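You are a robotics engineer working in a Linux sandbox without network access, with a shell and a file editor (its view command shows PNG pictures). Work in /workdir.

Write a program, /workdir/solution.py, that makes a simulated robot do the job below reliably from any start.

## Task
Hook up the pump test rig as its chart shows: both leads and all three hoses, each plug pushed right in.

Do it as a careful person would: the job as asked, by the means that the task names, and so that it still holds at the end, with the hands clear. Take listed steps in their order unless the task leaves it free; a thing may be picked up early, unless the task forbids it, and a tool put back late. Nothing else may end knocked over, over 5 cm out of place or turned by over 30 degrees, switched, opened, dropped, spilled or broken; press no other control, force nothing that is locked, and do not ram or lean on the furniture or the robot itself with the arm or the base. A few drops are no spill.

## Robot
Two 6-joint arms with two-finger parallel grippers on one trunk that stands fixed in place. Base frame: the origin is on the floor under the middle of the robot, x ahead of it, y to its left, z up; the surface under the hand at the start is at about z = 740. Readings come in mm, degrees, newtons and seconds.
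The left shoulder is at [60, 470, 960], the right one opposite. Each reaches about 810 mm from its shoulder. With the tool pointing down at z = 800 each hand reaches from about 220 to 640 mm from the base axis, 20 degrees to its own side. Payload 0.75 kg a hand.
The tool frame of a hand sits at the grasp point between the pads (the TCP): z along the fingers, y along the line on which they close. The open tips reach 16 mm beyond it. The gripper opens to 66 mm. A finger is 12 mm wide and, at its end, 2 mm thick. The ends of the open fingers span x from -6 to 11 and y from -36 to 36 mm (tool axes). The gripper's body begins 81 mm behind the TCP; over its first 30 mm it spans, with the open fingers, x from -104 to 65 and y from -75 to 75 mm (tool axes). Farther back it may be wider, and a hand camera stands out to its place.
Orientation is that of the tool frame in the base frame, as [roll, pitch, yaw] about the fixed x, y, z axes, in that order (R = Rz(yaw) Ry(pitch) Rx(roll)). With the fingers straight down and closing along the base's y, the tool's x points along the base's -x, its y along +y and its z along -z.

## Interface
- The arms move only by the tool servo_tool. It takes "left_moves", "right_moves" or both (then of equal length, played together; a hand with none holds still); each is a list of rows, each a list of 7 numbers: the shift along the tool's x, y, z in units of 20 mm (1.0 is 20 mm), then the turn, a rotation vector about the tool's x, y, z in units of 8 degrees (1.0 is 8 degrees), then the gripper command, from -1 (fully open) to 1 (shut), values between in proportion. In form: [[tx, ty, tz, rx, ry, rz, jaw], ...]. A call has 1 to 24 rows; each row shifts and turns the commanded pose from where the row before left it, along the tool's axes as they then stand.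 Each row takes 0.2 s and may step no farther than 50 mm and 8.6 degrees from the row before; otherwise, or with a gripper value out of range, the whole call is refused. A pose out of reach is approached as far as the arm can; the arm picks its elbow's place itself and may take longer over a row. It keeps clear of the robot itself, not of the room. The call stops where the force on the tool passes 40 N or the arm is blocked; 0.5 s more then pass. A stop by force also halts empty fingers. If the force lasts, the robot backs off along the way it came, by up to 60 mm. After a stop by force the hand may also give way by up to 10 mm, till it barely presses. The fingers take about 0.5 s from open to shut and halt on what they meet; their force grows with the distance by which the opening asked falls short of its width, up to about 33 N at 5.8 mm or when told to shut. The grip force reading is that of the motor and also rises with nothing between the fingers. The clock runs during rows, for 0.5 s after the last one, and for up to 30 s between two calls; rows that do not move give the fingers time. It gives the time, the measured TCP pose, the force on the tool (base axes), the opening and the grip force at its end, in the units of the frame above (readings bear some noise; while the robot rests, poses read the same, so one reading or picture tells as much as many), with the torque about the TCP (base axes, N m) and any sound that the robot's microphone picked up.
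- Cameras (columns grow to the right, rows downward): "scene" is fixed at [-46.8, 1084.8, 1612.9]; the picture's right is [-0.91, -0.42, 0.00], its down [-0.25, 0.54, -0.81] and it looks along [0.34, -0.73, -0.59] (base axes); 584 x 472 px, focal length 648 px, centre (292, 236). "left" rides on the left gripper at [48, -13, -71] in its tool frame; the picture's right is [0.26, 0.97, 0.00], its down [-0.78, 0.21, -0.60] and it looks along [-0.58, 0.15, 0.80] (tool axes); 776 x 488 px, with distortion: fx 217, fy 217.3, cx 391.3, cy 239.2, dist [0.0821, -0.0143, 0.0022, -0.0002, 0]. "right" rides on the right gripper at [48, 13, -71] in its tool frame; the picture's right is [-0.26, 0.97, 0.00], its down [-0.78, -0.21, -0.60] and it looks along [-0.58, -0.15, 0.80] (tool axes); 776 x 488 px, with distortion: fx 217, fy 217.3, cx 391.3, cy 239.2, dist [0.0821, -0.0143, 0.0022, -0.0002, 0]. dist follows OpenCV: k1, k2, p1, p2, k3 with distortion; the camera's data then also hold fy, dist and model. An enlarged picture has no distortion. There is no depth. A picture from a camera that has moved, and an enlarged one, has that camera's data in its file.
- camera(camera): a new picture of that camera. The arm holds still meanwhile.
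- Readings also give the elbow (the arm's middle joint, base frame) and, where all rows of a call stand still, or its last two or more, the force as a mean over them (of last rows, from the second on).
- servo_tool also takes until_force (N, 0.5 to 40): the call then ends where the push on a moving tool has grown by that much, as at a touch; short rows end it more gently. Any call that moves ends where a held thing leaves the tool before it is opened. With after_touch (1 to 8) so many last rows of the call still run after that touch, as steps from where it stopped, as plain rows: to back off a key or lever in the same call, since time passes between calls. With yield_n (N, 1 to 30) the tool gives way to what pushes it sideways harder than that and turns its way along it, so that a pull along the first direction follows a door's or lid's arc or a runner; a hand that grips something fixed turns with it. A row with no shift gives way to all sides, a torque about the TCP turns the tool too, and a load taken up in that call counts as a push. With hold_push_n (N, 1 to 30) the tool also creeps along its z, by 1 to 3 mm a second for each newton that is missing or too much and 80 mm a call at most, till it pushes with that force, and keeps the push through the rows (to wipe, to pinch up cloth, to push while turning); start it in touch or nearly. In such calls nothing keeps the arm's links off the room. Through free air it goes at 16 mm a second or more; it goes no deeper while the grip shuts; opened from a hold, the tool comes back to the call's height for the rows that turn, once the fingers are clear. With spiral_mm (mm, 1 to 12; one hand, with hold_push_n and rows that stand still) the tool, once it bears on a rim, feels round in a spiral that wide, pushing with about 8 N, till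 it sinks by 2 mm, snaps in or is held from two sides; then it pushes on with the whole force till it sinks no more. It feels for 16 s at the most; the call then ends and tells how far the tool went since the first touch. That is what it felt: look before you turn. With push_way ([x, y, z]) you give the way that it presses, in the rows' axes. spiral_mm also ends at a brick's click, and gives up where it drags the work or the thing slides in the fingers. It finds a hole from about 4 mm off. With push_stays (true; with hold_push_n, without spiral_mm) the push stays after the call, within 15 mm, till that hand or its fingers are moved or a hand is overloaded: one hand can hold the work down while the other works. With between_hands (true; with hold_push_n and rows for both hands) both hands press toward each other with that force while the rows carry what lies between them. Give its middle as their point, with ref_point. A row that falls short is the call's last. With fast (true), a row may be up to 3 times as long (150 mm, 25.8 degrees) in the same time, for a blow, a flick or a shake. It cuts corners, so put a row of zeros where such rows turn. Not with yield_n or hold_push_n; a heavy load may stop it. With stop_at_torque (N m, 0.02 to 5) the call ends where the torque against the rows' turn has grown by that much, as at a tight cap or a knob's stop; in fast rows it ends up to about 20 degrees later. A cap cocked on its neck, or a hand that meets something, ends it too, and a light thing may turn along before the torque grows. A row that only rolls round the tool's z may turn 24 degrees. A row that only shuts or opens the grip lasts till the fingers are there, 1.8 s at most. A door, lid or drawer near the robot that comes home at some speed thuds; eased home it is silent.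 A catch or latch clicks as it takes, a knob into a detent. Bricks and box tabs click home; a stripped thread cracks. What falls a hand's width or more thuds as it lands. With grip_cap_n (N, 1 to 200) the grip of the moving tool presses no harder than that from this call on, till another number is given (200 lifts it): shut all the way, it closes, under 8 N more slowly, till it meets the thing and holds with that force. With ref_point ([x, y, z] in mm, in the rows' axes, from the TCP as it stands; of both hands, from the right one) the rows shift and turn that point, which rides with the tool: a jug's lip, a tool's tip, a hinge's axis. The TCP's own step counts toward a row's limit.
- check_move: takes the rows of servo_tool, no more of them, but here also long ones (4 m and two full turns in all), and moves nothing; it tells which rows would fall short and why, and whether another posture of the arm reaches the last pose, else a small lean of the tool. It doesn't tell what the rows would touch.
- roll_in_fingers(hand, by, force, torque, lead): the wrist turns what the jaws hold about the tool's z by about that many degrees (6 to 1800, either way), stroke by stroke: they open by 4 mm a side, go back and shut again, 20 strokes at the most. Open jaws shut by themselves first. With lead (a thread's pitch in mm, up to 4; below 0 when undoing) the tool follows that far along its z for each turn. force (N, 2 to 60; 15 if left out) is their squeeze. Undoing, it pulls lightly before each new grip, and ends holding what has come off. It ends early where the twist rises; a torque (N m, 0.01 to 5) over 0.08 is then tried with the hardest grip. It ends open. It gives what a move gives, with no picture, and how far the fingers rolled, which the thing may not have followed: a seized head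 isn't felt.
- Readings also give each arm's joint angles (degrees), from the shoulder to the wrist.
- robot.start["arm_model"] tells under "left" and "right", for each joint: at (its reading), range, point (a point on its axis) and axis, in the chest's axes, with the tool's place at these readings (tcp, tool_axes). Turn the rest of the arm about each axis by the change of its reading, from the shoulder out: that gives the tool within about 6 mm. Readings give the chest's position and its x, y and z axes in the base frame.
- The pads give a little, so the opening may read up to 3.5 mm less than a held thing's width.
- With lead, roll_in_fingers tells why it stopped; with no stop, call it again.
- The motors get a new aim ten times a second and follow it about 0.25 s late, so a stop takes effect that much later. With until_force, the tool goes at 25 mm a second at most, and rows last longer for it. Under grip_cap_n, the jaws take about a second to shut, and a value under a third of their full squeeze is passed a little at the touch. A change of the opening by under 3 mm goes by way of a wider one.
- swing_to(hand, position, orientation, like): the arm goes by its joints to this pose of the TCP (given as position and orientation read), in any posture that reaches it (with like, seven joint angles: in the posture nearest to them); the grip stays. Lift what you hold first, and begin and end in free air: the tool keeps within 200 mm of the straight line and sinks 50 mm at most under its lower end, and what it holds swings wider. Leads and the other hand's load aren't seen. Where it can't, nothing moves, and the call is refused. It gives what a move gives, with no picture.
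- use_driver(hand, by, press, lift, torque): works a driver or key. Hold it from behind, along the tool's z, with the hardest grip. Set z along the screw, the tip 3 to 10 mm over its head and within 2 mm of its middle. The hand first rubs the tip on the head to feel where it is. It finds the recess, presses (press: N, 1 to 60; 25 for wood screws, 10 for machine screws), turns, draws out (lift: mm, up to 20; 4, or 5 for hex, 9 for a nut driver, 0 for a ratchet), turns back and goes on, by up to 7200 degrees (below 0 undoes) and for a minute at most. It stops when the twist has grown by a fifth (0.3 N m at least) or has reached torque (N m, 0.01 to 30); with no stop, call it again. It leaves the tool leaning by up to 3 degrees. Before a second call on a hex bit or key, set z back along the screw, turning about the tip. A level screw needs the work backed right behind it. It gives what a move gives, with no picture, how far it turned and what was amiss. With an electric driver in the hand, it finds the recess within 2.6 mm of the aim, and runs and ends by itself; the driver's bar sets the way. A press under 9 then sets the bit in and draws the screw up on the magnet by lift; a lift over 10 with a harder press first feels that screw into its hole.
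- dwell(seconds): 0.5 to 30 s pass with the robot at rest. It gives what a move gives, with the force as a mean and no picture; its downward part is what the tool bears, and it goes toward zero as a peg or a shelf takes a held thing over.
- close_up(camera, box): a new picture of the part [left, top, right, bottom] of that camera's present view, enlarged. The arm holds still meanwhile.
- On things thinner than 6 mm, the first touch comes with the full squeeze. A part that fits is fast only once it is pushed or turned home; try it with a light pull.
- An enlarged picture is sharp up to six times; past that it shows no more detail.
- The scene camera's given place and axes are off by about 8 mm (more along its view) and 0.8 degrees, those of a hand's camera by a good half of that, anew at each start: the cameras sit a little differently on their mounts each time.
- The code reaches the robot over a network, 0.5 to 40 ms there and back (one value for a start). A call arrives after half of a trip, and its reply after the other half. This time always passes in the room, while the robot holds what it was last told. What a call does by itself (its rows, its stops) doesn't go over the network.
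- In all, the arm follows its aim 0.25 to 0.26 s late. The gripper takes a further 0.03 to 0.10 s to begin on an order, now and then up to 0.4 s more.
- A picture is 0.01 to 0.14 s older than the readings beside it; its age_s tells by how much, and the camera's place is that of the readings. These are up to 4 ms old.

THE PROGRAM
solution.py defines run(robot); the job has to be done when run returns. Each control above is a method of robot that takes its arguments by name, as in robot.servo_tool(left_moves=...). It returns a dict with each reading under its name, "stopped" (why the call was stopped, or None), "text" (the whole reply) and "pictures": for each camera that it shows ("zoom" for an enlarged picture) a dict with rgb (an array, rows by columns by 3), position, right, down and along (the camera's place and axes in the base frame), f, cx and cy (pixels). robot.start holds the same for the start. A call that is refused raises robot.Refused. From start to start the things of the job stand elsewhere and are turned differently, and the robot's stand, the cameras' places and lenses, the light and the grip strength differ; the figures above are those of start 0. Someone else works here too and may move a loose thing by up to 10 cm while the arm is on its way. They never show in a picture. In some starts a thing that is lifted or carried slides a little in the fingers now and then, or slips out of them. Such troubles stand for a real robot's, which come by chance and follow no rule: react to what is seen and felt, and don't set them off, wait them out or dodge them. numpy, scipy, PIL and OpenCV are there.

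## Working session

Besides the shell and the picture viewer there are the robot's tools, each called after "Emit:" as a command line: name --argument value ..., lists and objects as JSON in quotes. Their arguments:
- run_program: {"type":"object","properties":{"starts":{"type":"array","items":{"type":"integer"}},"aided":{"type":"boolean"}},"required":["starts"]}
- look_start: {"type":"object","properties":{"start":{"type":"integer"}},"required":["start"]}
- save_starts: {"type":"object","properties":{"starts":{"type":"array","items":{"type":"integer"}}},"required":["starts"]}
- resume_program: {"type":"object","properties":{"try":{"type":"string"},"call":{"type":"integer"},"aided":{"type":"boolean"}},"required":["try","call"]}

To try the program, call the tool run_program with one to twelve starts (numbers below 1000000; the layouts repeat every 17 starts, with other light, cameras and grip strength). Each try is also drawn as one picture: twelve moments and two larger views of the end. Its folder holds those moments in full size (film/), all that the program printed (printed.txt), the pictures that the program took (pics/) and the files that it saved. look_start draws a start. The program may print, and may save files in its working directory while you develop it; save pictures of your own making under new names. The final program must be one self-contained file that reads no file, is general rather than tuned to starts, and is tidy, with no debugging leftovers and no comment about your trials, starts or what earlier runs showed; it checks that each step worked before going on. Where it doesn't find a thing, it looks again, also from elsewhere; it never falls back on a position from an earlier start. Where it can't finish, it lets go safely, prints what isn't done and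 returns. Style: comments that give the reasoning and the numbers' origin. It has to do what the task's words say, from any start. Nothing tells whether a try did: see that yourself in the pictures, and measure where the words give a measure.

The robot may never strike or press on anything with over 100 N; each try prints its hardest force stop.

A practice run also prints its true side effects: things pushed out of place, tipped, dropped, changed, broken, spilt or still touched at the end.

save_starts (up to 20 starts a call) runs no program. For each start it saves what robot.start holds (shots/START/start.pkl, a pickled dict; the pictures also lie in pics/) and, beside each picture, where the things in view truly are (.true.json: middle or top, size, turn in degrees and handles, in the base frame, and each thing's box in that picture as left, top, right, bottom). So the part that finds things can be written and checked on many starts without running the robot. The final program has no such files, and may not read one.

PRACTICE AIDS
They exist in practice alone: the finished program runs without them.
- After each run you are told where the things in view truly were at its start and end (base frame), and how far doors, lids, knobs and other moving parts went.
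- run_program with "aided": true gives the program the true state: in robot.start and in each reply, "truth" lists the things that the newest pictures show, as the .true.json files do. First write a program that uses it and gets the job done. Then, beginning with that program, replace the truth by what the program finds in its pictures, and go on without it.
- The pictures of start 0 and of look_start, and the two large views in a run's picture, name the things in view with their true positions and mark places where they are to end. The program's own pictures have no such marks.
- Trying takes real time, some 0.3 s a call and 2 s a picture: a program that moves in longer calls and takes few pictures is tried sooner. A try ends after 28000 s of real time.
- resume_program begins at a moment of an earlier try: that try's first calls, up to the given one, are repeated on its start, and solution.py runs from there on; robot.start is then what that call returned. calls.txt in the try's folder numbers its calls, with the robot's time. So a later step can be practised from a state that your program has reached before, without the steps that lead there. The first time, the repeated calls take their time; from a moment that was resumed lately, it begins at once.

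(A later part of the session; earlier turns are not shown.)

View /workdir/tmp/m.png

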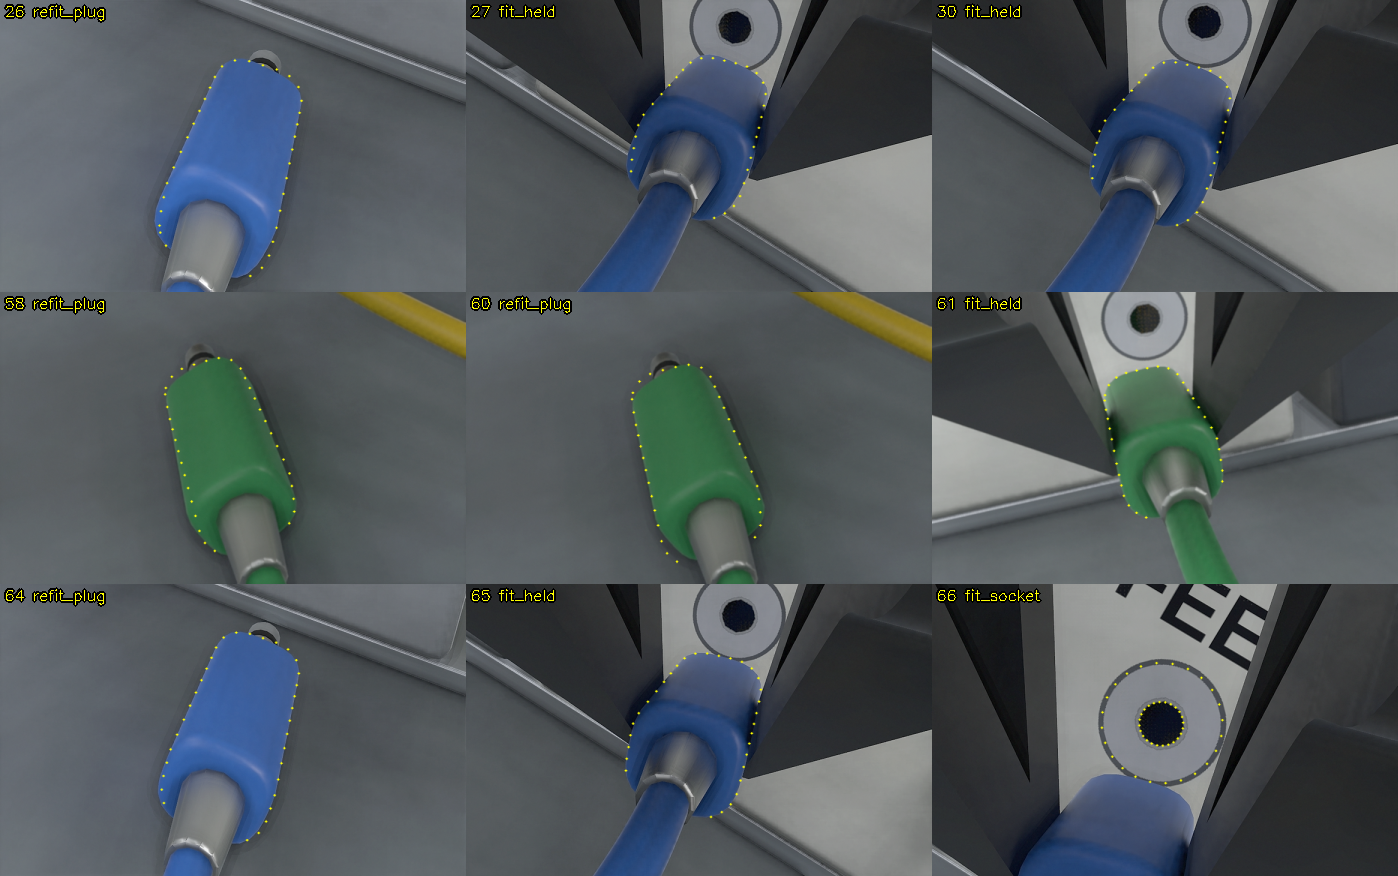

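View /workdir/runs/015_start1/film.png

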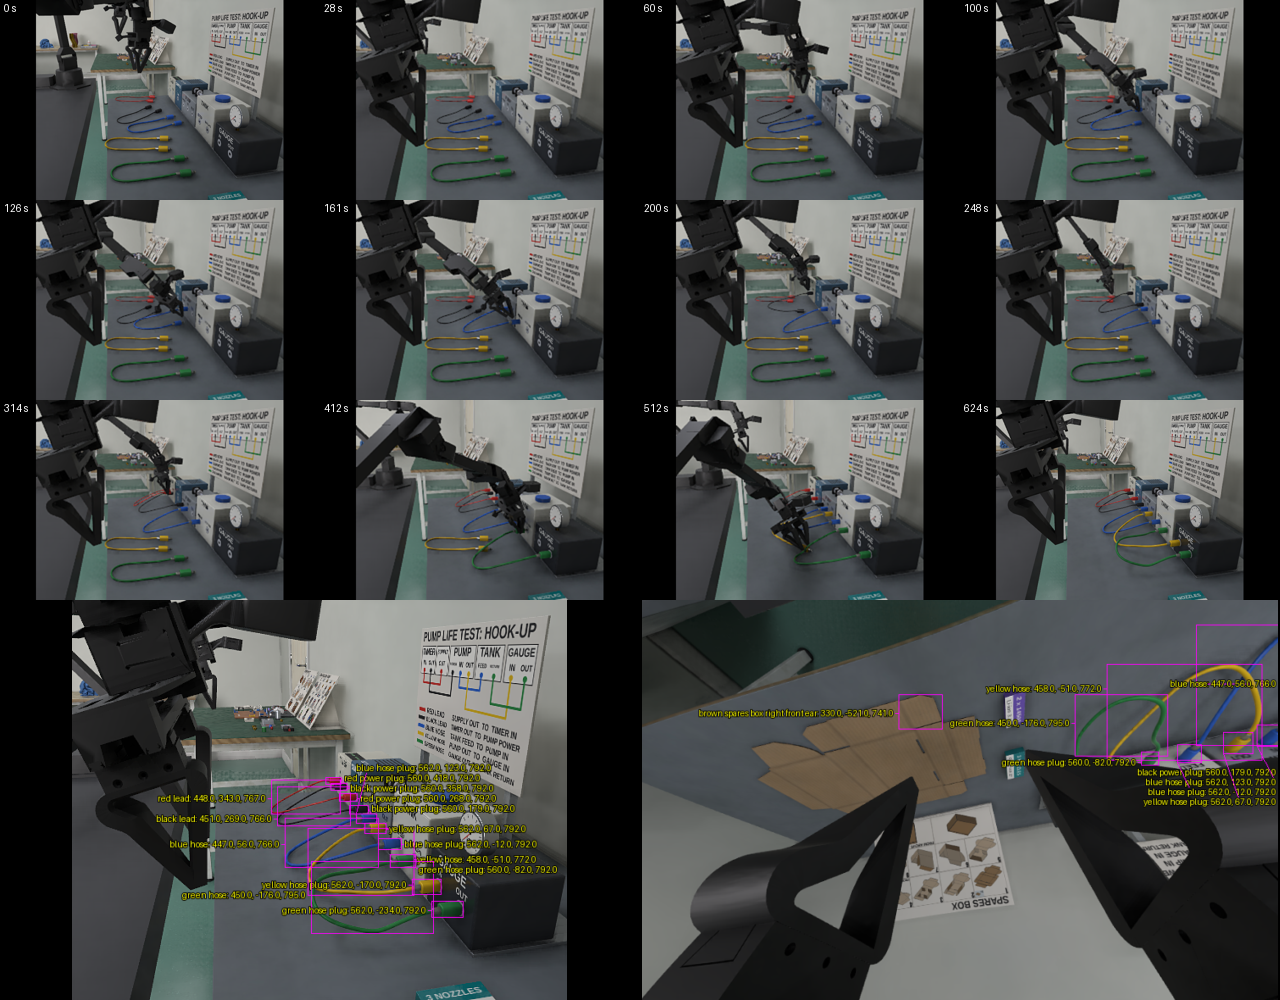

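```bash
cd /workdir && ls && cat build.sh && wc -l src/* && cat src/0_head.py src/a_geometry.py
```

```text
__pycache__
ba1.py
ba2.py
build.sh
dev.py
dv.py
e1.py
e2.py
e3.py
e4.py
e5.py
fm.py
fm2.py
geo.py
ja.py
kin.py
kk.py
kk2.py
kk3.py
lay.py
lay2.py
lib0.py
mont.py
pics
pm.py
rf.py
runs
sc1.py
sc2.py
sh.py
shots
solution.py
src
start0
t1.py
t2.py
t3.py
t4.py
tmp
x_dev.py
x_fr.py
x_ins.py
x_k.py
x_survey.py
#!/bin/bash
# usage: build.sh [extra files]; without extras the trace lines are left out
cd /workdir
if [ $# = 0 ]; then cat src/[0a-z]_*.py | grep -v "^ *trace(" > solution.py; else cat src/[0a-z]_*.py "$@" > solution.py; fi
python3 -m py_compile solution.py
    7 src/0_head.py
  217 src/a_geometry.py
  318 src/b_things.py
  202 src/c_arm.py
  149 src/d_plan.py
  366 src/e_job.py
 1259 total
import collections
import itertools

import cv2
import numpy as np
from scipy.spatial.transform import Rotation

# ------------------------------------------------------------------------------- geometry

def rot(vector):
    """Rotation matrix of a rotation vector in degrees."""
    return cv2.Rodrigues(np.radians(np.asarray(vector, float)))[0]


def rotvec(matrix):
    return Rotation.from_matrix(matrix).as_rotvec(degrees=True)


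def rx(angle):
    return rot([angle, 0, 0])


def ry(angle):
    return rot([0, angle, 0])


def rz(angle):
    return rot([0, 0, angle])


def frame(axes=np.eye(3), origin=(0, 0, 0)):
    pose = np.eye(4)
    pose[:3, :3], pose[:3, 3] = axes, origin
    return pose


def shift(x=0.0, y=0.0, z=0.0):
    return frame(origin=(x, y, z))


def nudge(six):
    """The pose of a shift (mm) followed by a rotation vector (degrees)."""
    return frame(rot(six[3:]), six[:3])


def six_of(pose):
    return np.r_[pose[:3, 3], rotvec(pose[:3, :3])]


def inv(pose):
    return frame(pose[:3, :3].T, -pose[:3, :3].T @ pose[:3, 3])


def apply(pose, points):
    return np.asarray(points, float) @ pose[:3, :3].T + pose[:3, 3]


def unit(vectors):
    return vectors / (np.linalg.norm(vectors, axis=-1, keepdims=True) + 1e-12)


def heading(pose):
    return np.degrees(np.arctan2(pose[1, 0], pose[0, 0]))


def slopes(function, x, step=0.01):
    """A function's value at x and its Jacobian there."""
    value = function(x)
    return value, np.stack([(function(x + e) - value) / step for e in np.eye(len(x)) * step], -1)


class View:
    """One picture with its lens.

    given is the camera's pose as the robot reads it; pose is the same once it is corrected.
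    """

    def __init__(self, picture):
        self.rgb = picture["rgb"].astype(np.float32)
        self.grey = self.rgb.mean(2)
        self.size = np.array(self.grey.shape[::-1])
        self.focal = np.array([picture["f"], picture.get("fy", picture["f"])])
        self.centre = np.array([picture["cx"], picture["cy"]])
        self.dist = np.array(picture.get("dist", np.zeros(5)), float)
        axes = np.stack([picture["right"], picture["down"], picture["along"]], 1)
        self.given = frame(Rotation.from_matrix(axes).as_matrix(), picture["position"])
        self.pose = self.given

    def see(self, points):
        """Where points, given in the base frame, appear."""
        return self.pixels(apply(inv(self.pose), points))

    def pixels(self, points):
        """Where points, given in the camera's axes, appear."""
        depth = np.maximum(points[..., 2], 1.0)
        x, y = points[..., 0] / depth, points[..., 1] / depth
        r2 = np.minimum(x * x + y * y, 5.0)  # the lens polynomial folds back beyond this
        k1, k2, p1, p2, k3 = self.dist
        gain = 1 + r2 * (k1 + r2 * (k2 + r2 * k3))
        return self.centre + self.focal * np.stack(
            [x * gain + 2 * p1 * x * y + p2 * (r2 + 2 * x * x),
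             y * gain + 2 * p2 * x * y + p1 * (r2 + 2 * y * y)], -1)

    def rays(self, pixels):
        """Unit directions, in the camera's axes, along which pixels look."""
        pixels = np.asarray(pixels, float)
        rays = np.ones(pixels.shape[:-1] + (3,))
        rays[..., :2] = (pixels - self.centre) / self.focal
        for _ in range(15):
            rays[..., :2] += 0.8 * (pixels - self.pixels(rays)) / self.focal
        return unit(rays)

    def shows(self, pixels, margin=2):
        return np.all((pixels > margin) & (pixels < self.size - 1 - margin), axis=-1)


def sample(image, pixels):
    """Interpolated image values at pixel positions of any shape."""
    grid = np.asarray(pixels, np.float32).reshape(len(pixels), -1, 2)
    values = cv2.remap(image, grid, None, cv2.INTER_LINEAR, borderMode=cv2.BORDER_REPLICATE)
    return values.reshape(np.shape(pixels)[:-1] + image.shape[2:])


def hull_of(pixels):
    return cv2.convexHull(pixels.astype(np.float32), returnPoints=False)[:, 0]


def outside_by(polygon_points, pixels):
    """How far pixels lie outside the convex hull of other pixels (below 0: inside)."""
    corners = polygon_points[hull_of(polygon_points)]
    normals = unit(np.roll(corners, -1, 0) - corners)[:, ::-1] * [1, -1]
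    return (pixels @ normals.T - (corners * normals).sum(1)).max(-1)


def outline(view, pose, solid, count):
    """Points evenly spread round a convex solid's silhouette, with their outward normals."""
    pixels = view.pixels(apply(pose, solid))
    first = hull_of(pixels)
    second = np.roll(first, -1)
    sides = pixels[second] - pixels[first]
    lengths = np.linalg.norm(sides, axis=1)
    ends = np.cumsum(lengths)
    at = (np.arange(count) + 0.5) / count * ends[-1]
    side = np.searchsorted(ends, at)
    share = (1 - (ends[side] - at) / lengths[side])[:, None]
    points = solid[first[side]] * (1 - share) + solid[second[side]] * share
    return points, unit(sides[side])[:, ::-1] * [1, -1]


def find_edges(image, pixels, normals, reach, signed=True):
    """For each point, the offset along its normal to where the image falls most, and the fall."""
    offsets = np.linspace(-1.25 * reach, 1.25 * reach, 41)
    across = np.linspace(-1, 1, 3) * max(1.0, reach / 6)
    spots = (pixels[:, None, None] + offsets[:, None, None] * normals[:, None, None]
             + across[:, None] * (normals[:, ::-1] * [1, -1])[:, None, None])
    profile = sample(image, spots).mean(2)
    gap = int(np.clip(round(1.0 / (offsets[1] - offsets[0])), 2, 6))
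    fall = profile[:, :-2 * gap] - profile[:, 2 * gap:]
    fall = np.maximum(fall, 0) if signed else np.abs(fall)
    offsets = offsets[gap:-gap]
    # The square root lets a fair edge near the expected place beat a strong one far from it.
    best = (np.sqrt(fall) * np.exp(-0.7 * (offsets / reach) ** 2)).argmax(1)
    near = np.abs(np.arange(len(offsets)) - best[:, None]) <= gap + 1
    peak = (fall * near).max(1)
    weight = np.maximum(fall - 0.6 * peak[:, None], 0) * near + 1e-9
    return (weight * offsets).sum(1) / weight.sum(1), peak


def fit_pose(view, image, expected, spread, marks, reaches, start=None, contrast=8.0, signed=True):
    """Moves a model till its edges lie on the picture's.

    expected is the model's likely pose in the camera's axes and spread its uncertainty along
    and about the model's own axes; marks(pose) gives the visible edge points and normals.
    The search narrows through the given reaches (px). Returns the pose, and the share of the
    points that have a clear edge where the model puts them.
    """
    x = np.zeros(6) if start is None else six_of(inv(expected) @ start)
    stiffness = np.diag(1 / np.square(spread, dtype=float))
    support = 0.0
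    for reach in reaches:
        points, normals = marks(expected @ nudge(x))
        pixels = view.pixels(apply(expected @ nudge(x), points))
        seen = view.shows(pixels)
        if seen.sum() < 8:
            return expected @ nudge(x), 0.0
        points, normals, pixels = points[seen], normals[seen], pixels[seen]
        offset, fall = find_edges(image, pixels, normals, reach, signed)
        clear = np.minimum(fall / contrast, 1) ** 2
        _, jacobian = slopes(
            lambda y: (view.pixels(apply(expected @ nudge(y), points)) * normals).sum(1), x)
        move = np.zeros(6)
        for scale in reach * np.array([0.7, 0.5, 0.35, 0.3, 0.3]):
            # Neighbouring points err together, so all of them count as twenty measurements.
            weight = clear / (1 + ((offset - jacobian @ move) / scale) ** 2) ** 2
            weighted = jacobian.T * weight * 20 / len(points) / scale ** 2
            move = np.linalg.solve(weighted @ jacobian + stiffness,
                                   weighted @ offset - stiffness @ x)
        x = x + move
        support = np.mean(clear * (np.abs(offset - jacobian @ move) < 0.4 * reach))
    return expected @ nudge(x), support


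def best_matches(view, image, poses, marks, reach, contrast=8.0, keep=1, blur=None):
    """Slides the outline of each pose over the picture; returns the poses that fit best."""
    blur = max(1.0, blur or reach / 20)
    smooth = cv2.GaussianBlur(image, (0, 0), blur)
    gradient = np.dstack(np.gradient(smooth)[::-1]) * 2.5 * blur / contrast
    steps = np.arange(-reach, reach + 1, max(1.0, blur))
    slides = np.stack(np.meshgrid(steps, steps), -1).reshape(-1, 2)
    found = []
    for pose in poses:
        points, normals = marks(pose)
        if len(points) < 8:
            continue
        points = apply(pose, points)
        local = sample(gradient, view.pixels(points)[:, None] + slides)
        fall = -(local * normals[:, None]).sum(2)
        size = np.linalg.norm(local, axis=2)
        # Edges count by how well they line up, not by strength, so clutter can't outvote.
        score = (np.maximum(fall, 0) ** 3 / (size ** 3 + 0.5)).mean(0)
        middle = points.mean(0)
        ray = view.rays(view.pixels(middle) + slides[score.argmax()])
        found.append((score.max(), shift(*(ray * np.linalg.norm(middle) - middle)) @ pose))
    return [pose for _, pose in sorted(found, key=lambda item: -item[0])[:keep]]
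```

```bash
cd /workdir && cat src/b_things.py
```

```text
# -------------------------------------------------------------------------------- fingers

def finger(side, opening):
    """The last 26 mm of a finger as a wedge in the tool frame, measured from its silhouette."""
    corners = np.array([[7.6, 0, 16], [-2.6, 0, 16], [7.4, 1.9, 16], [-2.4, 1.9, 16],
                        [15.2, 2.5, -10], [-11.65, 2.5, -10], [12.65, 13.1, -10],
                        [-11.65, 13.1, -10]])
    return (corners + [0, opening / 2, 0]) * [1, side, 1]


def clear_of_fingers(view, points):
    """Whether the lines of sight to points (base frame) pass both fingers by."""
    eye, ends = apply(inv(view.tool), view.pose[:3, 3]), apply(inv(view.tool), points)
    x, y, z = np.moveaxis(eye + np.linspace(0.1, 1, 60)[:, None] * (ends - eye)[..., None, :],
                          -1, 0)
    back, out = 16 - z, np.abs(y) - view.opening / 2
    thickness = 3 + 0.5 * back + np.maximum(back - 35, 0) * 3  # the carriers bulge behind
    return ~((back > -1) & (np.abs(x - 2.5) < 6 + 0.35 * back)
             & (out > -0.5) & (out < thickness)).any(-1)


def fit_fingers(view, given, opening):
    """The tool's pose in the camera's axes, from the dark fingertips before a lighter ground."""
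    def marks(pose):
        both = [outline(view, pose, finger(side, opening), 120) for side in (1, -1)]
        points, normals = (np.vstack(part) for part in zip(*both))
        return points[points[:, 2] > -9], normals[points[:, 2] > -9]

    image = -view.grey
    start, = best_matches(view, image, [shift(z=d) @ given for d in range(-12, 13, 3)], marks, 80)
    return fit_pose(view, image, given, [6, 6, 6, 0.5, 0.5, 0.5], marks, [20, 12, 8, 5, 3], start)


# ------------------------------------------------------------------------------------ rig

# The rig's frame has its origin in the mouth of PUMP POWER, x into the rig and z up. All
# sockets lie on its y axis, so one row of holes with these gaps tells where the rig stands.
SOCKETS = {"TIMER IN": 239.3, "TIMER OUT": 179.2, "SUPPLY OUT": 89.0, "PUMP POWER": 0.0,
           "PUMP IN": -56.1, "PUMP OUT": -112.1, "TANK FEED": -191.3, "TANK RETURN": -261.4,
           "GAUGE IN": -349.8, "GAUGE OUT": -413.9}
ROW = np.array([[0, y, 0] for y in SOCKETS.values()])
TABLE = 740.0
SOCKET_HEIGHT = 51.3  # above the table
RING_RADIUS = 11.0    # the light disc round each hole


def circle(count):
    angles = np.linspace(0, 2 * np.pi, count, endpoint=False)
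    return np.stack([np.cos(angles), np.sin(angles)], 1)


def find_holes(view):
    """Pixels of the dark ellipses that have an even, lighter ring round them."""
    found = []
    for level in (25, 35, 50, 70, 95, 125, 160, 200):
        count, labels, stats, middles = cv2.connectedComponentsWithStats(
            (view.grey < level).astype(np.uint8), connectivity=4)
        for label in range(1, count):
            left, top, width, height, area = stats[label]
            if not 4 <= area <= 3000 or area < 0.45 * width * height:
                continue
            rows, columns = np.nonzero(labels[top:top + height, left:left + width] == label)
            variances, axes = np.linalg.eigh(np.cov(columns, rows, bias=True) + np.eye(2) / 12)
            radii = 2 * np.sqrt(variances)
            if radii[1] > 3 * radii[0] or abs(area / (np.pi * radii.prod()) - 1) > 0.15:
                continue
            rim = circle(24) @ (axes * radii).T
            ring = sample(view.grey, middles[label] + np.stack([1.8 * rim, 2.2 * rim]))
            depth = np.percentile(ring, 5) - view.grey[top + rows, left + columns].min()
            if depth > 30 and ring.std() < 0.2 * depth:
                found.append((depth, middles[label]))
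    holes = []
    for _, middle in sorted(found, key=lambda item: -item[0]):
        if all(np.linalg.norm(middle - other) > 3 for other in holes):
            holes.append(middle)
    return np.reshape(holes, (-1, 2))


def pair_up(view, places, holes, tolerance):
    """Indices of the places (base frame) that have a hole near their pixel, and of the holes."""
    gaps = np.linalg.norm(view.see(places)[:, None] - holes, axis=2)
    paired = np.flatnonzero(gaps.min(1) < tolerance)
    return paired, gaps.argmin(1)[paired]


def match_row(view, holes):
    """The rig's pose that explains most of the holes, or None if it explains under five.

    Three holes in line, taken for three of the sockets, fix the row in space whatever the
    error of the hand's reading; the other holes then confirm or refute the guess.
    """
    eye, rays = view.pose[:3, 3], view.rays(holes) @ view.pose[:3, :3].T
    ahead = np.flatnonzero((rays[:, 0] > 0.15) & (rays[:, 2] < -0.05))
    ahead = ahead[np.argsort(-rays[ahead, 1] / rays[ahead, 0])]
    first, middle, last = np.array(list(itertools.combinations(ROW[:, 1], 3))).T
    share = (middle - first) / (last - first)
    best, most = None, 4
    for i, j, k in itertools.combinations(ahead, 3):
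        if abs(unit(np.cross(rays[i], rays[k])) @ rays[j]) > 0.008:
            continue
        a, b = np.linalg.lstsq(rays[[i, k]].T, rays[j], rcond=None)[0]
        left, right = np.outer(a / (1 - share), rays[i]), np.outer(b / share, rays[k])
        scale = (first - last) / np.linalg.norm(left - right, axis=1)
        along = unit(left - right)
        origins = eye + left * scale[:, None] - along * first[:, None]
        # The row runs across the robot, about level and at about the sockets' height.
        likely = ((along[:, 1] > np.cos(np.radians(25)))
                  & (np.abs(origins[:, 2] - TABLE - SOCKET_HEIGHT) < 60))
        for origin, way in zip(origins[likely], along[likely]):
            paired, _ = pair_up(view, origin + ROW[:, 1:2] * way, holes, 2.5)
            if len(paired) > most:
                square = unit(np.cross(way, [0, 0, 1]))
                best = frame(np.stack([square, way, np.cross(square, way)], 1), origin)
                most = len(paired)
    return best


def fit_socket(view, socket, hole_radius):
    """A socket's pose from the edges of its hole and ring, and the share of them that is seen."""
    def marks(pose):
        round_ = np.c_[np.zeros(48), circle(48)]
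        points = np.vstack([RING_RADIUS * round_, hole_radius * round_])
        tangents = np.cross([1, 0, 0], points)
        normals = unit(view.pixels(apply(pose, points + 0.01 * tangents))
                       - view.pixels(apply(pose, points)))[:, ::-1] * [1, -1]
        normals *= np.sign(normals[0] @ (view.pixels(apply(pose, points[0]))
                                         - view.pixels(pose[:3, 3])))
        normals[48:] *= -1  # the light ring falls off to dark both outward and inward
        return points, normals

    expected = inv(view.pose) @ socket
    per_mm = view.focal[0] / np.linalg.norm(expected[:3, 3])
    start, = best_matches(view, view.grey, [expected], marks, int(12 * per_mm), blur=0.35 * per_mm)
    pose, support = fit_pose(view, view.grey, expected, [1.5, 3, 3, 0.01, 0.5, 0.5], marks,
                             per_mm * np.array([1.2, 0.8, 0.6]), start)
    return frame(socket[:3, :3], (view.pose @ pose)[:3, 3]), support


# ---------------------------------------------------------------------------------- plugs

class Shape:
    """A plug in its own frame: x along the pin, the origin in the middle of the body's front."""

    def __init__(self, width, corner, length, chamfer, pin, hole_radius):
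        self.width, self.length, self.pin, self.hole_radius = width, length, pin, hole_radius
        quarter = circle(24)[:7]
        section = np.vstack([(width / 2 - corner + corner * quarter) * signs
                             for signs in itertools.product((1, -1), repeat=2)])
        # Cross sections from the chamfered front to the rear edge, which is rounded by 2 mm.
        insets = [(0, chamfer), (-1.3, 0)] + [(2 - length - 2 * s, 2 - 2 * c)
                                              for c, s in circle(12)[:4]]
        self.body = np.vstack([np.c_[np.full(28, x), section * (1 - 2 * inset / width)]
                               for x, inset in insets])
        self.boot = np.vstack([np.c_[np.full(12, x), 5.5 * circle(12)] for x in (-30, -45)])
        self.middle = np.array([-length / 2, 0, 0])

    def marks(self, view, pose):
        """The body's outline, without the stretch that the cable's boot hides or crosses."""
        points, normals = outline(view, pose, self.body, 80)
        free = outside_by(view.pixels(apply(pose, self.boot)), view.pixels(apply(pose, points))) > 0
        return points[free], normals[free]


# Sizes in mm, from silhouettes of the plugs seen from several sides.
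LEAD = Shape(width=15.8, corner=5.2, length=30.3, chamfer=1.4, pin=9.5, hole_radius=3.2)
HOSE = Shape(width=16.9, corner=5.8, length=30.9, chamfer=2.2, pin=14.7, hole_radius=4.0)


TINTS = ("red", "green", "blue", "yellow")


def tint(view, colour):
    """An image that is high where the picture has a cable's colour."""
    red, green, blue = np.moveaxis(view.rgb, 2, 0)
    if colour == "black":  # by ratio, so that a black plug stands out even from its own shadow
        return -60 * np.log(view.rgb.max(2) + 3)
    return {"red": red - np.maximum(green, blue), "green": green - np.maximum(red, blue),
            "blue": blue - np.maximum(red, green), "yellow": np.minimum(red, green) - blue}[colour]


def disc(diameter):
    return cv2.getStructuringElement(cv2.MORPH_ELLIPSE, (diameter, diameter))


def cable_behind(view, image, plug):
    """How clearly a thin stripe of the plug's colour leads away behind its boot."""
    back, across = np.meshgrid(np.arange(-60, -44, 2.0), np.arange(-15, 15.1), indexing="ij")
    points = apply(plug, np.stack([back, across, np.full_like(back, -2)], -1))
    values = sample(image, view.see(points))
    ridge = values[:, 6:-6] - np.maximum(values[:, :-12], values[:, 12:])
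    return np.median((ridge * view.shows(view.see(points))[:, 6:-6]).max(1))


def find_plugs(view, colour, shape, rig):
    """The poses of the plugs of one colour that lie on the table, with their fits' support."""
    image = tint(view, colour)
    # In a plan of the table, 2 mm to the pixel, a plug's body is a patch too thick for a cable
    # (10 mm) and too thin for anything else of its colour (45 mm).
    x, y = np.meshgrid(np.arange(-400, -12, 2.0), np.arange(-600, 340, 2.0), indexing="ij")
    plan = apply(rig, np.stack([x, y, np.full_like(x, shape.width / 2 - SOCKET_HEIGHT)], -1))
    pixels = view.see(plan)
    thick = cv2.erode(sample(image, pixels), disc(5))
    patches = cv2.GaussianBlur(cv2.morphologyEx(thick, cv2.MORPH_TOPHAT, disc(21)), (0, 0), 2)
    slant = np.linalg.norm(plan - view.pose[:3, 3], axis=2) / (view.pose[2, 3] - TABLE)
    patches *= view.shows(pixels, 8) & (slant < 1.9)
    peaks = np.argwhere((patches > 6) & (patches == cv2.dilate(patches, disc(9))))
    peaks = peaks[clear_of_fingers(view, plan[tuple(peaks.T)])]

    def marks(pose):
        return shape.marks(view, pose)

    found = []
    for peak in sorted(map(tuple, peaks), key=lambda at: -patches[at])[:6]:
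        guesses = [inv(view.pose) @ frame(rz(yaw), plan[peak]) @ shift(*-shape.middle)
                   for yaw in range(-90, 90, 12)]
        per_mm = view.focal[0] / np.linalg.norm(guesses[0][:3, 3])
        pose, = best_matches(view, image, guesses, marks, int(9 * per_mm) + 1)
        pose, support = fit_pose(view, image, pose, [5, 5, 2, 2, 2, 10], marks, [4, 3, 2, 2])
        plug = view.pose @ pose
        turned = plug @ frame(rz(180), 2 * shape.middle)
        if cable_behind(view, image, turned) > cable_behind(view, image, plug) + patches[peak] / 3:
            plug = turned
        if support > 0.5 and is_coloured(view, colour, shape, plug):
            found.append((support, plug))
    return distinct(found, shape, 13)


def distinct(sightings, shape, gap):
    """The best of the (worth, pose) pairs for each plug; those within the gap show the same one."""
    kept = []
    for worth, plug in sorted(sightings, key=lambda item: -item[0]):
        if all(np.linalg.norm(apply(plug, shape.middle) - apply(other, shape.middle)) > gap
               for _, other in kept):
            kept.append((worth, plug))
    return kept


def is_coloured(view, colour, shape, plug):
    """Whether the middle of a supposed plug has the right colour."""
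    core = shape.middle + np.array(list(itertools.product((-9, -3, 3, 9), (-4, 0, 4), (0, 3))))
    pixels = view.see(apply(plug, core))[None]
    rgb = np.median(sample(view.rgb, pixels)[0], 0)
    if colour == "black":
        around = view.see(apply(plug, shape.middle + np.c_[28 * circle(24), np.zeros(24)]))
        ground = np.percentile(sample(view.rgb, around[None])[0].max(1), 70)
        return rgb.max() < 0.8 * ground and np.ptp(rgb) < 0.25 * rgb.max() + 3
    others = [np.median(sample(tint(view, other), pixels)) for other in TINTS if other != colour]
    return np.median(sample(tint(view, colour), pixels)) > max(0.18 * rgb.max(), *others)


def levelled(plug, up=(0, 0, 1)):
    """The plug's pose without its roll, which doesn't matter to a round pin."""
    side = unit(np.cross(up, plug[:3, 0]))
    return frame(np.stack([plug[:3, 0], side, np.cross(plug[:3, 0], side)], 1), plug[:3, 3])


def fit_rolled(view, image, expected, spread, marks, reaches, starts):
    """The best fit of a plug that its cable's twist may have rolled to any angle."""
    def rolled(roll):
        def rolled_marks(pose):
            points, normals = marks(pose @ frame(rx(roll)))
            return points @ rx(roll).T, normals
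        return rolled_marks

    fits = [fit_pose(view, image, expected, spread, rolled(roll), reaches, start)
            for start in starts for roll in (0, -22, 22, 45)]
    return max(fits, key=lambda fit: fit[1])


def refit_plug(view, colour, shape, plug):
    """A lying plug's pose from a close picture, given to about 10 mm, and the fit's support."""
    def marks(pose):
        return shape.marks(view, pose)

    image, expected = tint(view, colour), inv(view.pose) @ levelled(plug)
    per_mm = view.focal[0] / np.linalg.norm(expected[:3, 3])
    guesses = [expected @ shift(*shape.middle) @ frame(rz(yaw), (0, 0, up)) @ shift(*-shape.middle)
               for yaw in (-10, -5, 0, 5, 10) for up in (-4, 0, 4)]
    starts = best_matches(view, image, guesses, marks, int(12 * per_mm), keep=3, blur=0.3 * per_mm)
    pose, support = fit_rolled(view, image, expected, [6, 6, 4, 10, 4, 6], marks,
                               per_mm * np.array([1.5, 1.0, 0.7, 0.5]), starts)
    plug = levelled(view.pose @ pose)
    return plug, support * is_coloured(view, colour, shape, plug)


def fit_held(view, colour, shape, held):
    """A gripped plug's pose in the tool frame, given roughly, and the fit's support.

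    The pads keep it in their middle plane, so it can only slide and pivot in that plane.
    """
    tool = inv(view.pose) @ view.tool

    def marks(pose):
        points, normals = shape.marks(view, pose)
        if colour != "black":
            return points, normals
        # Black on the black fingers shows no edge: keep the points with open view beyond them.
        beyond = view.rays(view.pixels(apply(pose, points)) + 0.7 * per_mm * normals) * 130
        free = clear_of_fingers(view, apply(view.pose, beyond))
        return points[free], normals[free]

    image, expected = tint(view, colour), tool @ held
    per_mm = view.focal[0] / np.linalg.norm(expected[:3, 3])
    guesses = [expected @ shift(*shape.middle) @ frame(ry(pitch), (along, 0, 0))
               @ shift(*-shape.middle) for pitch in (-12, -6, 0, 6, 12) for along in (-4, 0, 4)]
    starts = best_matches(view, image, guesses, marks, int(3 * per_mm), keep=3, blur=0.25 * per_mm)
    pose, support = fit_rolled(view, image, expected, [4, 0.5, 4, 10, 6, 1], marks,
                               per_mm * np.array([1.2, 0.8, 0.5, 0.4]), starts)
    return levelled(inv(tool) @ pose, held[:3, 2]), support


def fit_seated(view, colour, shape, mouth):
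    """How far a plug stands out of a socket (mm), or None if none of this colour is in it."""
    plug, support = refit_plug(view, colour, shape, mouth)
    if support < 0.5 or plug[:3, 0] @ mouth[:3, 0] < np.cos(np.radians(15)):
        return None
    return 0.0
```

```bash
cd /workdir && cat src/c_arm.py src/d_plan.py
```

```text
# ------------------------------------------------------------------------------------ arm

# Half the dead band that friction leaves between a joint's command and its angle (degrees;
# waist, shoulder, elbow, forearm roll, wrist pitch, hand roll), a little under its usual size.
DEAD_BAND = np.array([0.27, 0.55, 0.33, 0.15, 0.12, 0.15])
# Their stiffness in N m per degree, from loading each in turn against a seated plug.
STIFFNESS = np.array([1.3, 2.4, 2.8, 1.0, 1.3, 0.5])
# How far each joint's reading is likely to be off; the 2 to 6 degrees lie mostly in the wrist.
JOINT_ERROR = np.array([0.7, 1.0, 1.0, 2.5, 2.0, 4.0])
OPEN = 66.0


class Failed(Exception):
    """A step didn't work; the text tells what was seen or felt."""


def hand_pose(position, pitch, yaw=0.0):
    """The tool pointing down, leaning its fingers forward by pitch, and turned by yaw."""
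    return frame(rz(yaw) @ ry(180 - pitch), position)


class Arm:
    """One arm with its camera. Poses are true ones, as far as the arm has been calibrated."""

    def __init__(self, robot, name):
        self.robot, self.name = robot, name
        self.side = 1 if name == "left" else -1
        model = robot.start["arm_model"][name]
        shoulder, elbow, wrist = np.array(model["point"])[[1, 3, 5]]
        self.shoulder = shoulder + robot.start["chest position"]
        self.links = np.linalg.norm([elbow - shoulder, wrist - elbow, model["tcp"] - wrist], axis=1)
        self.take(robot.start)
        self.aim = self.read.copy()  # the command that the robot holds
        self.slack = np.zeros(6)     # where each joint's command stands in its dead band
        self.offsets = np.zeros(6)   # true joint angles less their readings
        self.opening = OPEN
        # The camera in the tool frame: as the robot gives it, and as the fingertips show it.
        self.given_mount = inv(self.read) @ View(robot.start["pictures"][name]).given
        self.mount = self.given_mount
        self.rig = None              # the rig's pose as this arm's camera finds it
        self.sightings = []          # joint readings, with the sockets seen and their rays

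    def take(self, reply):
        angles = reply[self.name + "_orientation"]
        self.read = frame(Rotation.from_euler("xyz", angles, degrees=True).as_matrix(),
                          reply[self.name + "_position"])
        self.force = np.array(reply[self.name + "_contact_force"])
        self.width = reply[self.name + "_grip_width"]
        self.heard = reply.get("heard") or ""
        self.reply = reply

    @property
    def pose(self):
        return self.pose_at(self.joints(self.read) + self.offsets)

    def joints(self, pose):
        """Waist, upper arm from the vertical, elbow, and the wrist's three angles."""
        upper, fore, hand = self.links
        wrist = pose[:3, 3] - hand * pose[:3, 2] - self.shoulder
        span = np.linalg.norm(wrist)
        line = np.arctan2(np.hypot(wrist[0], wrist[1]), wrist[2])
        above = np.arccos(np.clip((upper**2 + span**2 - fore**2) / (2 * upper * span), -1, 1))
        below = np.arccos(np.clip((fore**2 + span**2 - upper**2) / (2 * fore * span), -1, 1))
        big = np.degrees([np.arctan2(wrist[1], wrist[0]), line - above, above + below])
        rest = (rz(big[0]) @ ry(big[1] + big[2])).T @ pose[:3, :3]
        return np.r_[big, np.degrees([np.arctan2(rest[1, 2], rest[0, 2]),
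                                      np.arccos(np.clip(rest[2, 2], -1, 1)),
                                      np.arctan2(rest[2, 1], -rest[2, 0])])]

    def pose_at(self, q):
        upper = rz(q[0]) @ ry(q[1])
        fore = upper @ ry(q[2])
        hand = fore @ rz(q[3]) @ ry(q[4]) @ rz(q[5])
        return frame(hand, self.shoulder + self.links @ [upper[:, 2], fore[:, 2], hand[:, 2]])

    def margin(self, pose):
        """Degrees to spare before a joint's limit, a straight elbow or a straight wrist."""
        q = self.joints(pose)
        return min(80 - q[1], q[2] - 22, 150 - q[2], q[4] - 12, 115 - q[4],
                   (150 - abs(q[3])) / 3, (168 - abs(q[5])) / 2)

    def path(self, start, goal, step):
        """Poses up to the goal, about step mm and a fifth as many degrees apart.

        The TCP goes straight. The hand turns as it would if the joints ran evenly, which keeps
        the wrist from flipping on the way.
        """
        first, last = self.joints(start), self.joints(goal)
        way = goal[:3, 3] - start[:3, 3]
        turn = np.linalg.norm(rotvec(start[:3, :3].T @ goal[:3, :3]))
        count = int(max(np.linalg.norm(way), 5 * turn, 3 * np.abs(last - first).max()) / step) + 1
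        return [frame(self.pose_at(first + (last - first) * k / count)[:3, :3],
                      start[:3, 3] + way * k / count) for k in range(1, count + 1)]

    def send(self, aims):
        """Plays a list of commanded poses; fails if the robot stops on the way."""
        jaw = float(np.clip(1 - 2 * self.opening / OPEN, -1, 1))
        for first in range(0, len(aims), 24):
            rows, aim = [], self.aim
            for goal in aims[first:first + 24]:
                row = six_of(inv(aim) @ goal) / [20, 20, 20, 8, 8, 8]
                rows.append([float(value) for value in row] + [jaw])
                aim = goal
            try:
                self.take(self.robot.servo_tool(**{self.name + "_moves": rows}))
            except self.robot.Refused as why:
                raise Failed(f"a move was refused: {why}") from why
            self.aim = aim
            if self.reply["stopped"]:
                # The robot has put its command back at the hand.
                self.aim, self.slack = self.read.copy(), np.zeros(6)
                raise Failed(self.reply["stopped"])

    def travel(self, *waypoints, step=25.0):
        """Goes through the waypoints, with every joint led across its dead band."""
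        before = self.joints(self.read)
        sag = inv(self.pose_at(before + self.slack)) @ self.aim
        aims, start, slack, moved = [], self.pose, self.slack, np.zeros(6)
        for goal in waypoints:
            moved = self.joints(goal) - self.offsets - before
            for pose in self.path(start, goal, step):
                q = self.joints(pose) - self.offsets
                slack = np.clip(slack + 10 * (q - before), -DEAD_BAND, DEAD_BAND)
                aims.append(self.pose_at(q + slack) @ sag)
                before = q
            start = goal
        self.send(aims)
        # A joint that hardly had to move may have stuck; then its slack took up the step.
        stuck = np.where(np.abs(moved) < 0.6, before - self.joints(self.read), 0)
        self.slack = np.clip(slack + stuck, -DEAD_BAND, DEAD_BAND)

    def levers(self, point):
        """How a point of the tool moves for each degree of each joint (base axes)."""
        return slopes(lambda q: apply(self.pose_at(q), point), self.joints(self.pose))[1]

    def creep(self, angles):
        """Takes the command gently to these joint angles, a few mm away."""
        self.send([self.pose_at((self.joints(self.aim) + angles) / 2), self.pose_at(angles)])

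    def grip(self, opening):
        self.opening = opening
        self.send([self.aim] * 3)

    def look(self, about=None, half=None):
        """A picture; enlarged if given points (base frame) and the half width (px) to show."""
        wide = View(self.robot.start["pictures"][self.name])
        wide.pose = self.pose @ self.mount
        if about is None:
            view = View(self.robot.camera(camera=self.name)["pictures"][self.name])
        else:
            half = np.array([half, half * wide.size[1] / wide.size[0]])
            middle = np.clip(wide.see(about).reshape(-1, 2).mean(0), half, wide.size - half)
            box = [int(edge) for edge in np.r_[middle - half, middle + half]]
            view = View(self.robot.close_up(camera=self.name, box=box)["pictures"]["zoom"])
        # An enlarged picture has axes of its own, turned toward its part of the view.
        view.pose = wide.pose @ frame((inv(self.read @ self.given_mount) @ view.given)[:3, :3])
        view.tool, view.opening = self.pose, self.width
        return view

    def find_mount(self):
        """Places the camera on the hand by where it sees the open fingertips."""
        view = self.look(apply(self.pose, [0, 0, 5]), 160)
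        tool, support = fit_fingers(view, inv(view.pose) @ self.pose, OPEN)
        if support > 0.6:
            self.mount = inv(tool) @ inv(view.pose) @ self.pose @ self.mount
        return support > 0.6

    def sight_rig(self):
        """Looks for the sockets and, with all sightings so far, refits the rig and the joints."""
        view = self.look()
        holes = find_holes(view)
        rig = match_row(view, holes) if len(holes) >= 5 else None
        if rig is not None:
            sockets, paired = pair_up(view, apply(rig, ROW), holes, 2.5)
        elif self.rig is not None and len(holes):
            rig = self.rig
            sockets, paired = pair_up(view, apply(rig, ROW), holes, 10)
        else:
            return 0
        self.sightings.append((self.joints(self.read), sockets, view.rays(holes[paired])))

        def rig_at(x):
            return frame(rz(x[9]), x[6:9])

        def misses(x):
            found = []
            for q, seen, rays in self.sightings:
                places = apply(inv(self.pose_at(q + x[:6]) @ self.mount) @ rig_at(x), ROW[seen])
                found.append(places - rays * np.linalg.norm(places, axis=1, keepdims=True))
            return np.concatenate(found).ravel()

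        likely = np.r_[np.zeros(6), rig[:2, 3], TABLE + SOCKET_HEIGHT, 0]
        stiffness = np.diag(1 / np.r_[JOINT_ERROR, 50, 50, 1.5, 5] ** 2)
        x = likely
        for scale in (30, 15, 8, 4, 2, 1.5, 1.5):
            miss, jacobian = slopes(misses, x)
            weighted = jacobian.T / (1 + (miss / scale) ** 2) / 0.7 ** 2
            x = x - np.linalg.solve(weighted @ jacobian + stiffness,
                                    weighted @ miss + stiffness @ (x - likely))
        self.offsets, self.rig = x[:6], rig_at(x)
        return len(sockets)

# ------------------------------------------------------------------------------- planning

# The rig's solid parts in its own frame, as (low corner, high corner): base plate, timer,
# supply, pump, its motor, tank, its cap, gauge, its dial, and the chart behind them all.
RIG_BOXES = np.array([
    [[-6, -453, -52], [110, 280, -45]], [[0, 149, -52], [110, 274, 69]],
    [[0, 40, -52], [110, 140, 79]], [[0, -140, -52], [110, 32, 54]],
    [[20, -125, 0], [110, 20, 92]], [[0, -300, -52], [110, -151, 88]],
    [[20, -255, 0], [110, -200, 104]], [[0, -447, -52], [110, -314, 54]],
    [[20, -420, 0], [110, -345, 130]], [[95, -320, 0], [200, 200, 500]]], float)


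def box_points(low, high):
    spans = [np.linspace(a, b, int((b - a) / 18) + 2) for a, b in zip(low, high)]
    return np.array(list(itertools.product(*spans)))


# The hand behind the fingertips, in the tool frame: finger carriers, body, the bracket that
# stands out ahead of it, and the camera.
HAND_POINTS = np.vstack([box_points(*box) for box in (
    [(-12, -27, -30), (16, 27, -10)], [(-22, -58, -81), (26, 58, -38)],
    [(-35, -75, -135), (35, 75, -81)], [(-104, -28, -135), (-35, 28, -81)],
    [(35, -35, -111), (65, 35, -68)])])

# The plug's axis crosses the pads' middle 5 mm above their tips, which then stay 1 to 2 mm off
# the table, and 17 mm behind the body's front, which leaves that end free for the socket.
PAD_POINT = np.array([2.5, 0, 11])
GRIP_BACK = 17.0
PLAY = 13.0          # how much wider than a plug the fingers open to pass it
LOOK_HEIGHT = 45.0   # above its grasp the hand sees a plug whole, clear of the fingertips
STAND_OFF = 36.0     # of the body's front from the rig while it is carried and looked at
CARRY_HEIGHT = 35.0  # over the sockets, to pass the plugs that are already in
PITCHES = np.arange(5, 50, 5)  # the fingers' lean toward the rig, from straight down
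ROLLS = np.arange(-30, 31, 10)  # the hand's turn about the pin


def clearance(rig, pose):
    """The least distance from the hand, fingertips aside, to the rig or the table."""
    points = apply(inv(rig) @ pose, HAND_POINTS)
    gaps = np.maximum(RIG_BOXES[:, 0] - points[:, None], points[:, None] - RIG_BOXES[:, 1])
    to_rig = np.linalg.norm(np.maximum(gaps, 0), axis=2) + np.minimum(gaps.max(2), 0)
    return min(to_rig.min(), points[:, 2].min() + SOCKET_HEIGHT)


def held_at(pitch):
    """The plug's pose in the tool frame when it is gripped with the fingers at this lean."""
    return frame(ry(pitch - 180), PAD_POINT) @ shift(GRIP_BACK)


def socket_pose(rig, name, roll=0.0):
    return rig @ frame(rx(roll), (0, SOCKETS[name], 0))


def ease(arm, poses):
    """How comfortably the arm takes these poses; below 0 it can't, or comes too near the rig."""
    worst = min(arm.margin(pose) for pose in poses)
    if worst < 0:
        return worst
    return min(worst, 12, min(clearance(arm.rig, pose) - 4 for pose in poses))


def grasp_ease(arm, plug):
    """For each of the pitches, how comfortably an arm looks at and grips a plug (rig frame)."""
    grasps = [levelled(arm.rig @ plug) @ inv(held_at(pitch)) for pitch in PITCHES]
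    return np.array([ease(arm, [grasp, shift(z=LOOK_HEIGHT) @ grasp]) for grasp in grasps])


def socket_ease(arm, socket):
    """For each pitch (rows) and roll (columns), how comfortably an arm plugs into a socket."""
    def at(mouth, tool):
        poses = [mouth @ shift(*way) @ tool
                 for way in ((0, 0, 0), (-STAND_OFF, 0, -10), (-STAND_OFF, 0, CARRY_HEIGHT))]
        return min(ease(arm, poses), arm.margin(mouth @ shift(10) @ tool))

    return np.array([[at(socket_pose(arm.rig, socket, roll), inv(held_at(pitch)))
                      for roll in ROLLS] for pitch in PITCHES])


Way = collections.namedtuple("Way", "score arm pitch roll spot")


def plan(arms, plug, socket, courses):
    """The best way to take a plug (rig frame) to a socket; its score is -inf if there is none.

    A lean of 30 degrees suits both the view and the push. More lean, and a roll about the
    pin toward the shoulder, reach farther; less keeps the wrist bent straight ahead of it.
    Where no arm reaches both well, the way leads to a spot on the table, clear of the cables'
    courses, from which one does.
    """
    def best(arm, eases, spot=None):
        scores = np.where(eases >= 0, eases - 0.15 * (abs(PITCHES[:, None] - 30) + abs(ROLLS)),
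                          -np.inf)
        row, column = np.unravel_index(scores.argmax(), scores.shape)
        return Way(scores[row, column], arm, PITCHES[row], ROLLS[column], spot)

    def direct(start):
        return max((best(arm, np.minimum(grasp_ease(arm, start)[:, None], at_socket[arm]))
                    for arm in arms), key=lambda way: way.score)

    at_socket = {arm: socket_ease(arm, socket) for arm in arms}
    at_plug = {arm: grasp_ease(arm, plug) for arm in arms}
    ways = [direct(plug)]
    if ways[0].score < 0:
        for x, aside, yaw in itertools.product((-90, -130, -170), range(-150, 151, 30),
                                               (-20, 0, 20)):
            y = np.clip(SOCKETS[socket] + aside, -400, 230)  # the table's clear part
            spot = frame(rz(yaw), (x, y, 8 - SOCKET_HEIGHT))
            cost = 3 + abs(aside) / 50 + 6 * sum(crowding(course, spot) for course in courses)
            onward = direct(spot).score
            for arm in arms:
                way = best(arm, np.minimum(at_plug[arm], grasp_ease(arm, spot))[:, None], spot)
                ways.append(way._replace(score=min(way.score, onward) - cost))
    return max(ways, key=lambda way: way.score)


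def view_pose(spot, pitch):
    """The hand that has this spot 240 mm off, in the part of its picture that no finger hides."""
    return hand_pose(spot, pitch) @ shift(-23, 0, -170)


def plugged_course(cable):
    """Points (rig x, y) along a cable once it is in: a U from its boots to 170 mm off the rig."""
    left, right = (SOCKETS[socket] for socket in cable.sockets)
    half = circle(60)[:31]
    return np.c_[-45 - 125 * half[:, 1], (left + right) / 2 + (left - right) / 2 * half[:, 0]]


def straight_course(plug):
    """Points (rig x, y) along a lying plug and the straight half of the U behind it."""
    return apply(plug, np.outer(np.arange(0, -180, -10), [1, 0, 0]))[:, :2]


def crowding(course, plug):
    """From 1 where a cable runs over a plug's grasp to 0 where the fingers pass it easily."""
    gap = np.linalg.norm(course - apply(plug, [-GRIP_BACK, 0, 0])[:2], axis=1).min()
    return np.clip((40 - gap) / 25, 0, 1)


def best_order(cables):
    """The order in which the fewest plugs have another cable over or against them."""
    def cost(early, late):
        return (sum(crowding(plugged_course(early), plug) for plug in late.plugs)
                + sum(crowding(straight_course(other), plug)
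                      for other in late.plugs for plug in early.plugs))

    costs = {pair: cost(*pair) for pair in itertools.permutations(cables, 2)}
    return min(itertools.permutations(cables),
               key=lambda order: sum(costs[pair] for pair in itertools.combinations(order, 2)))
```

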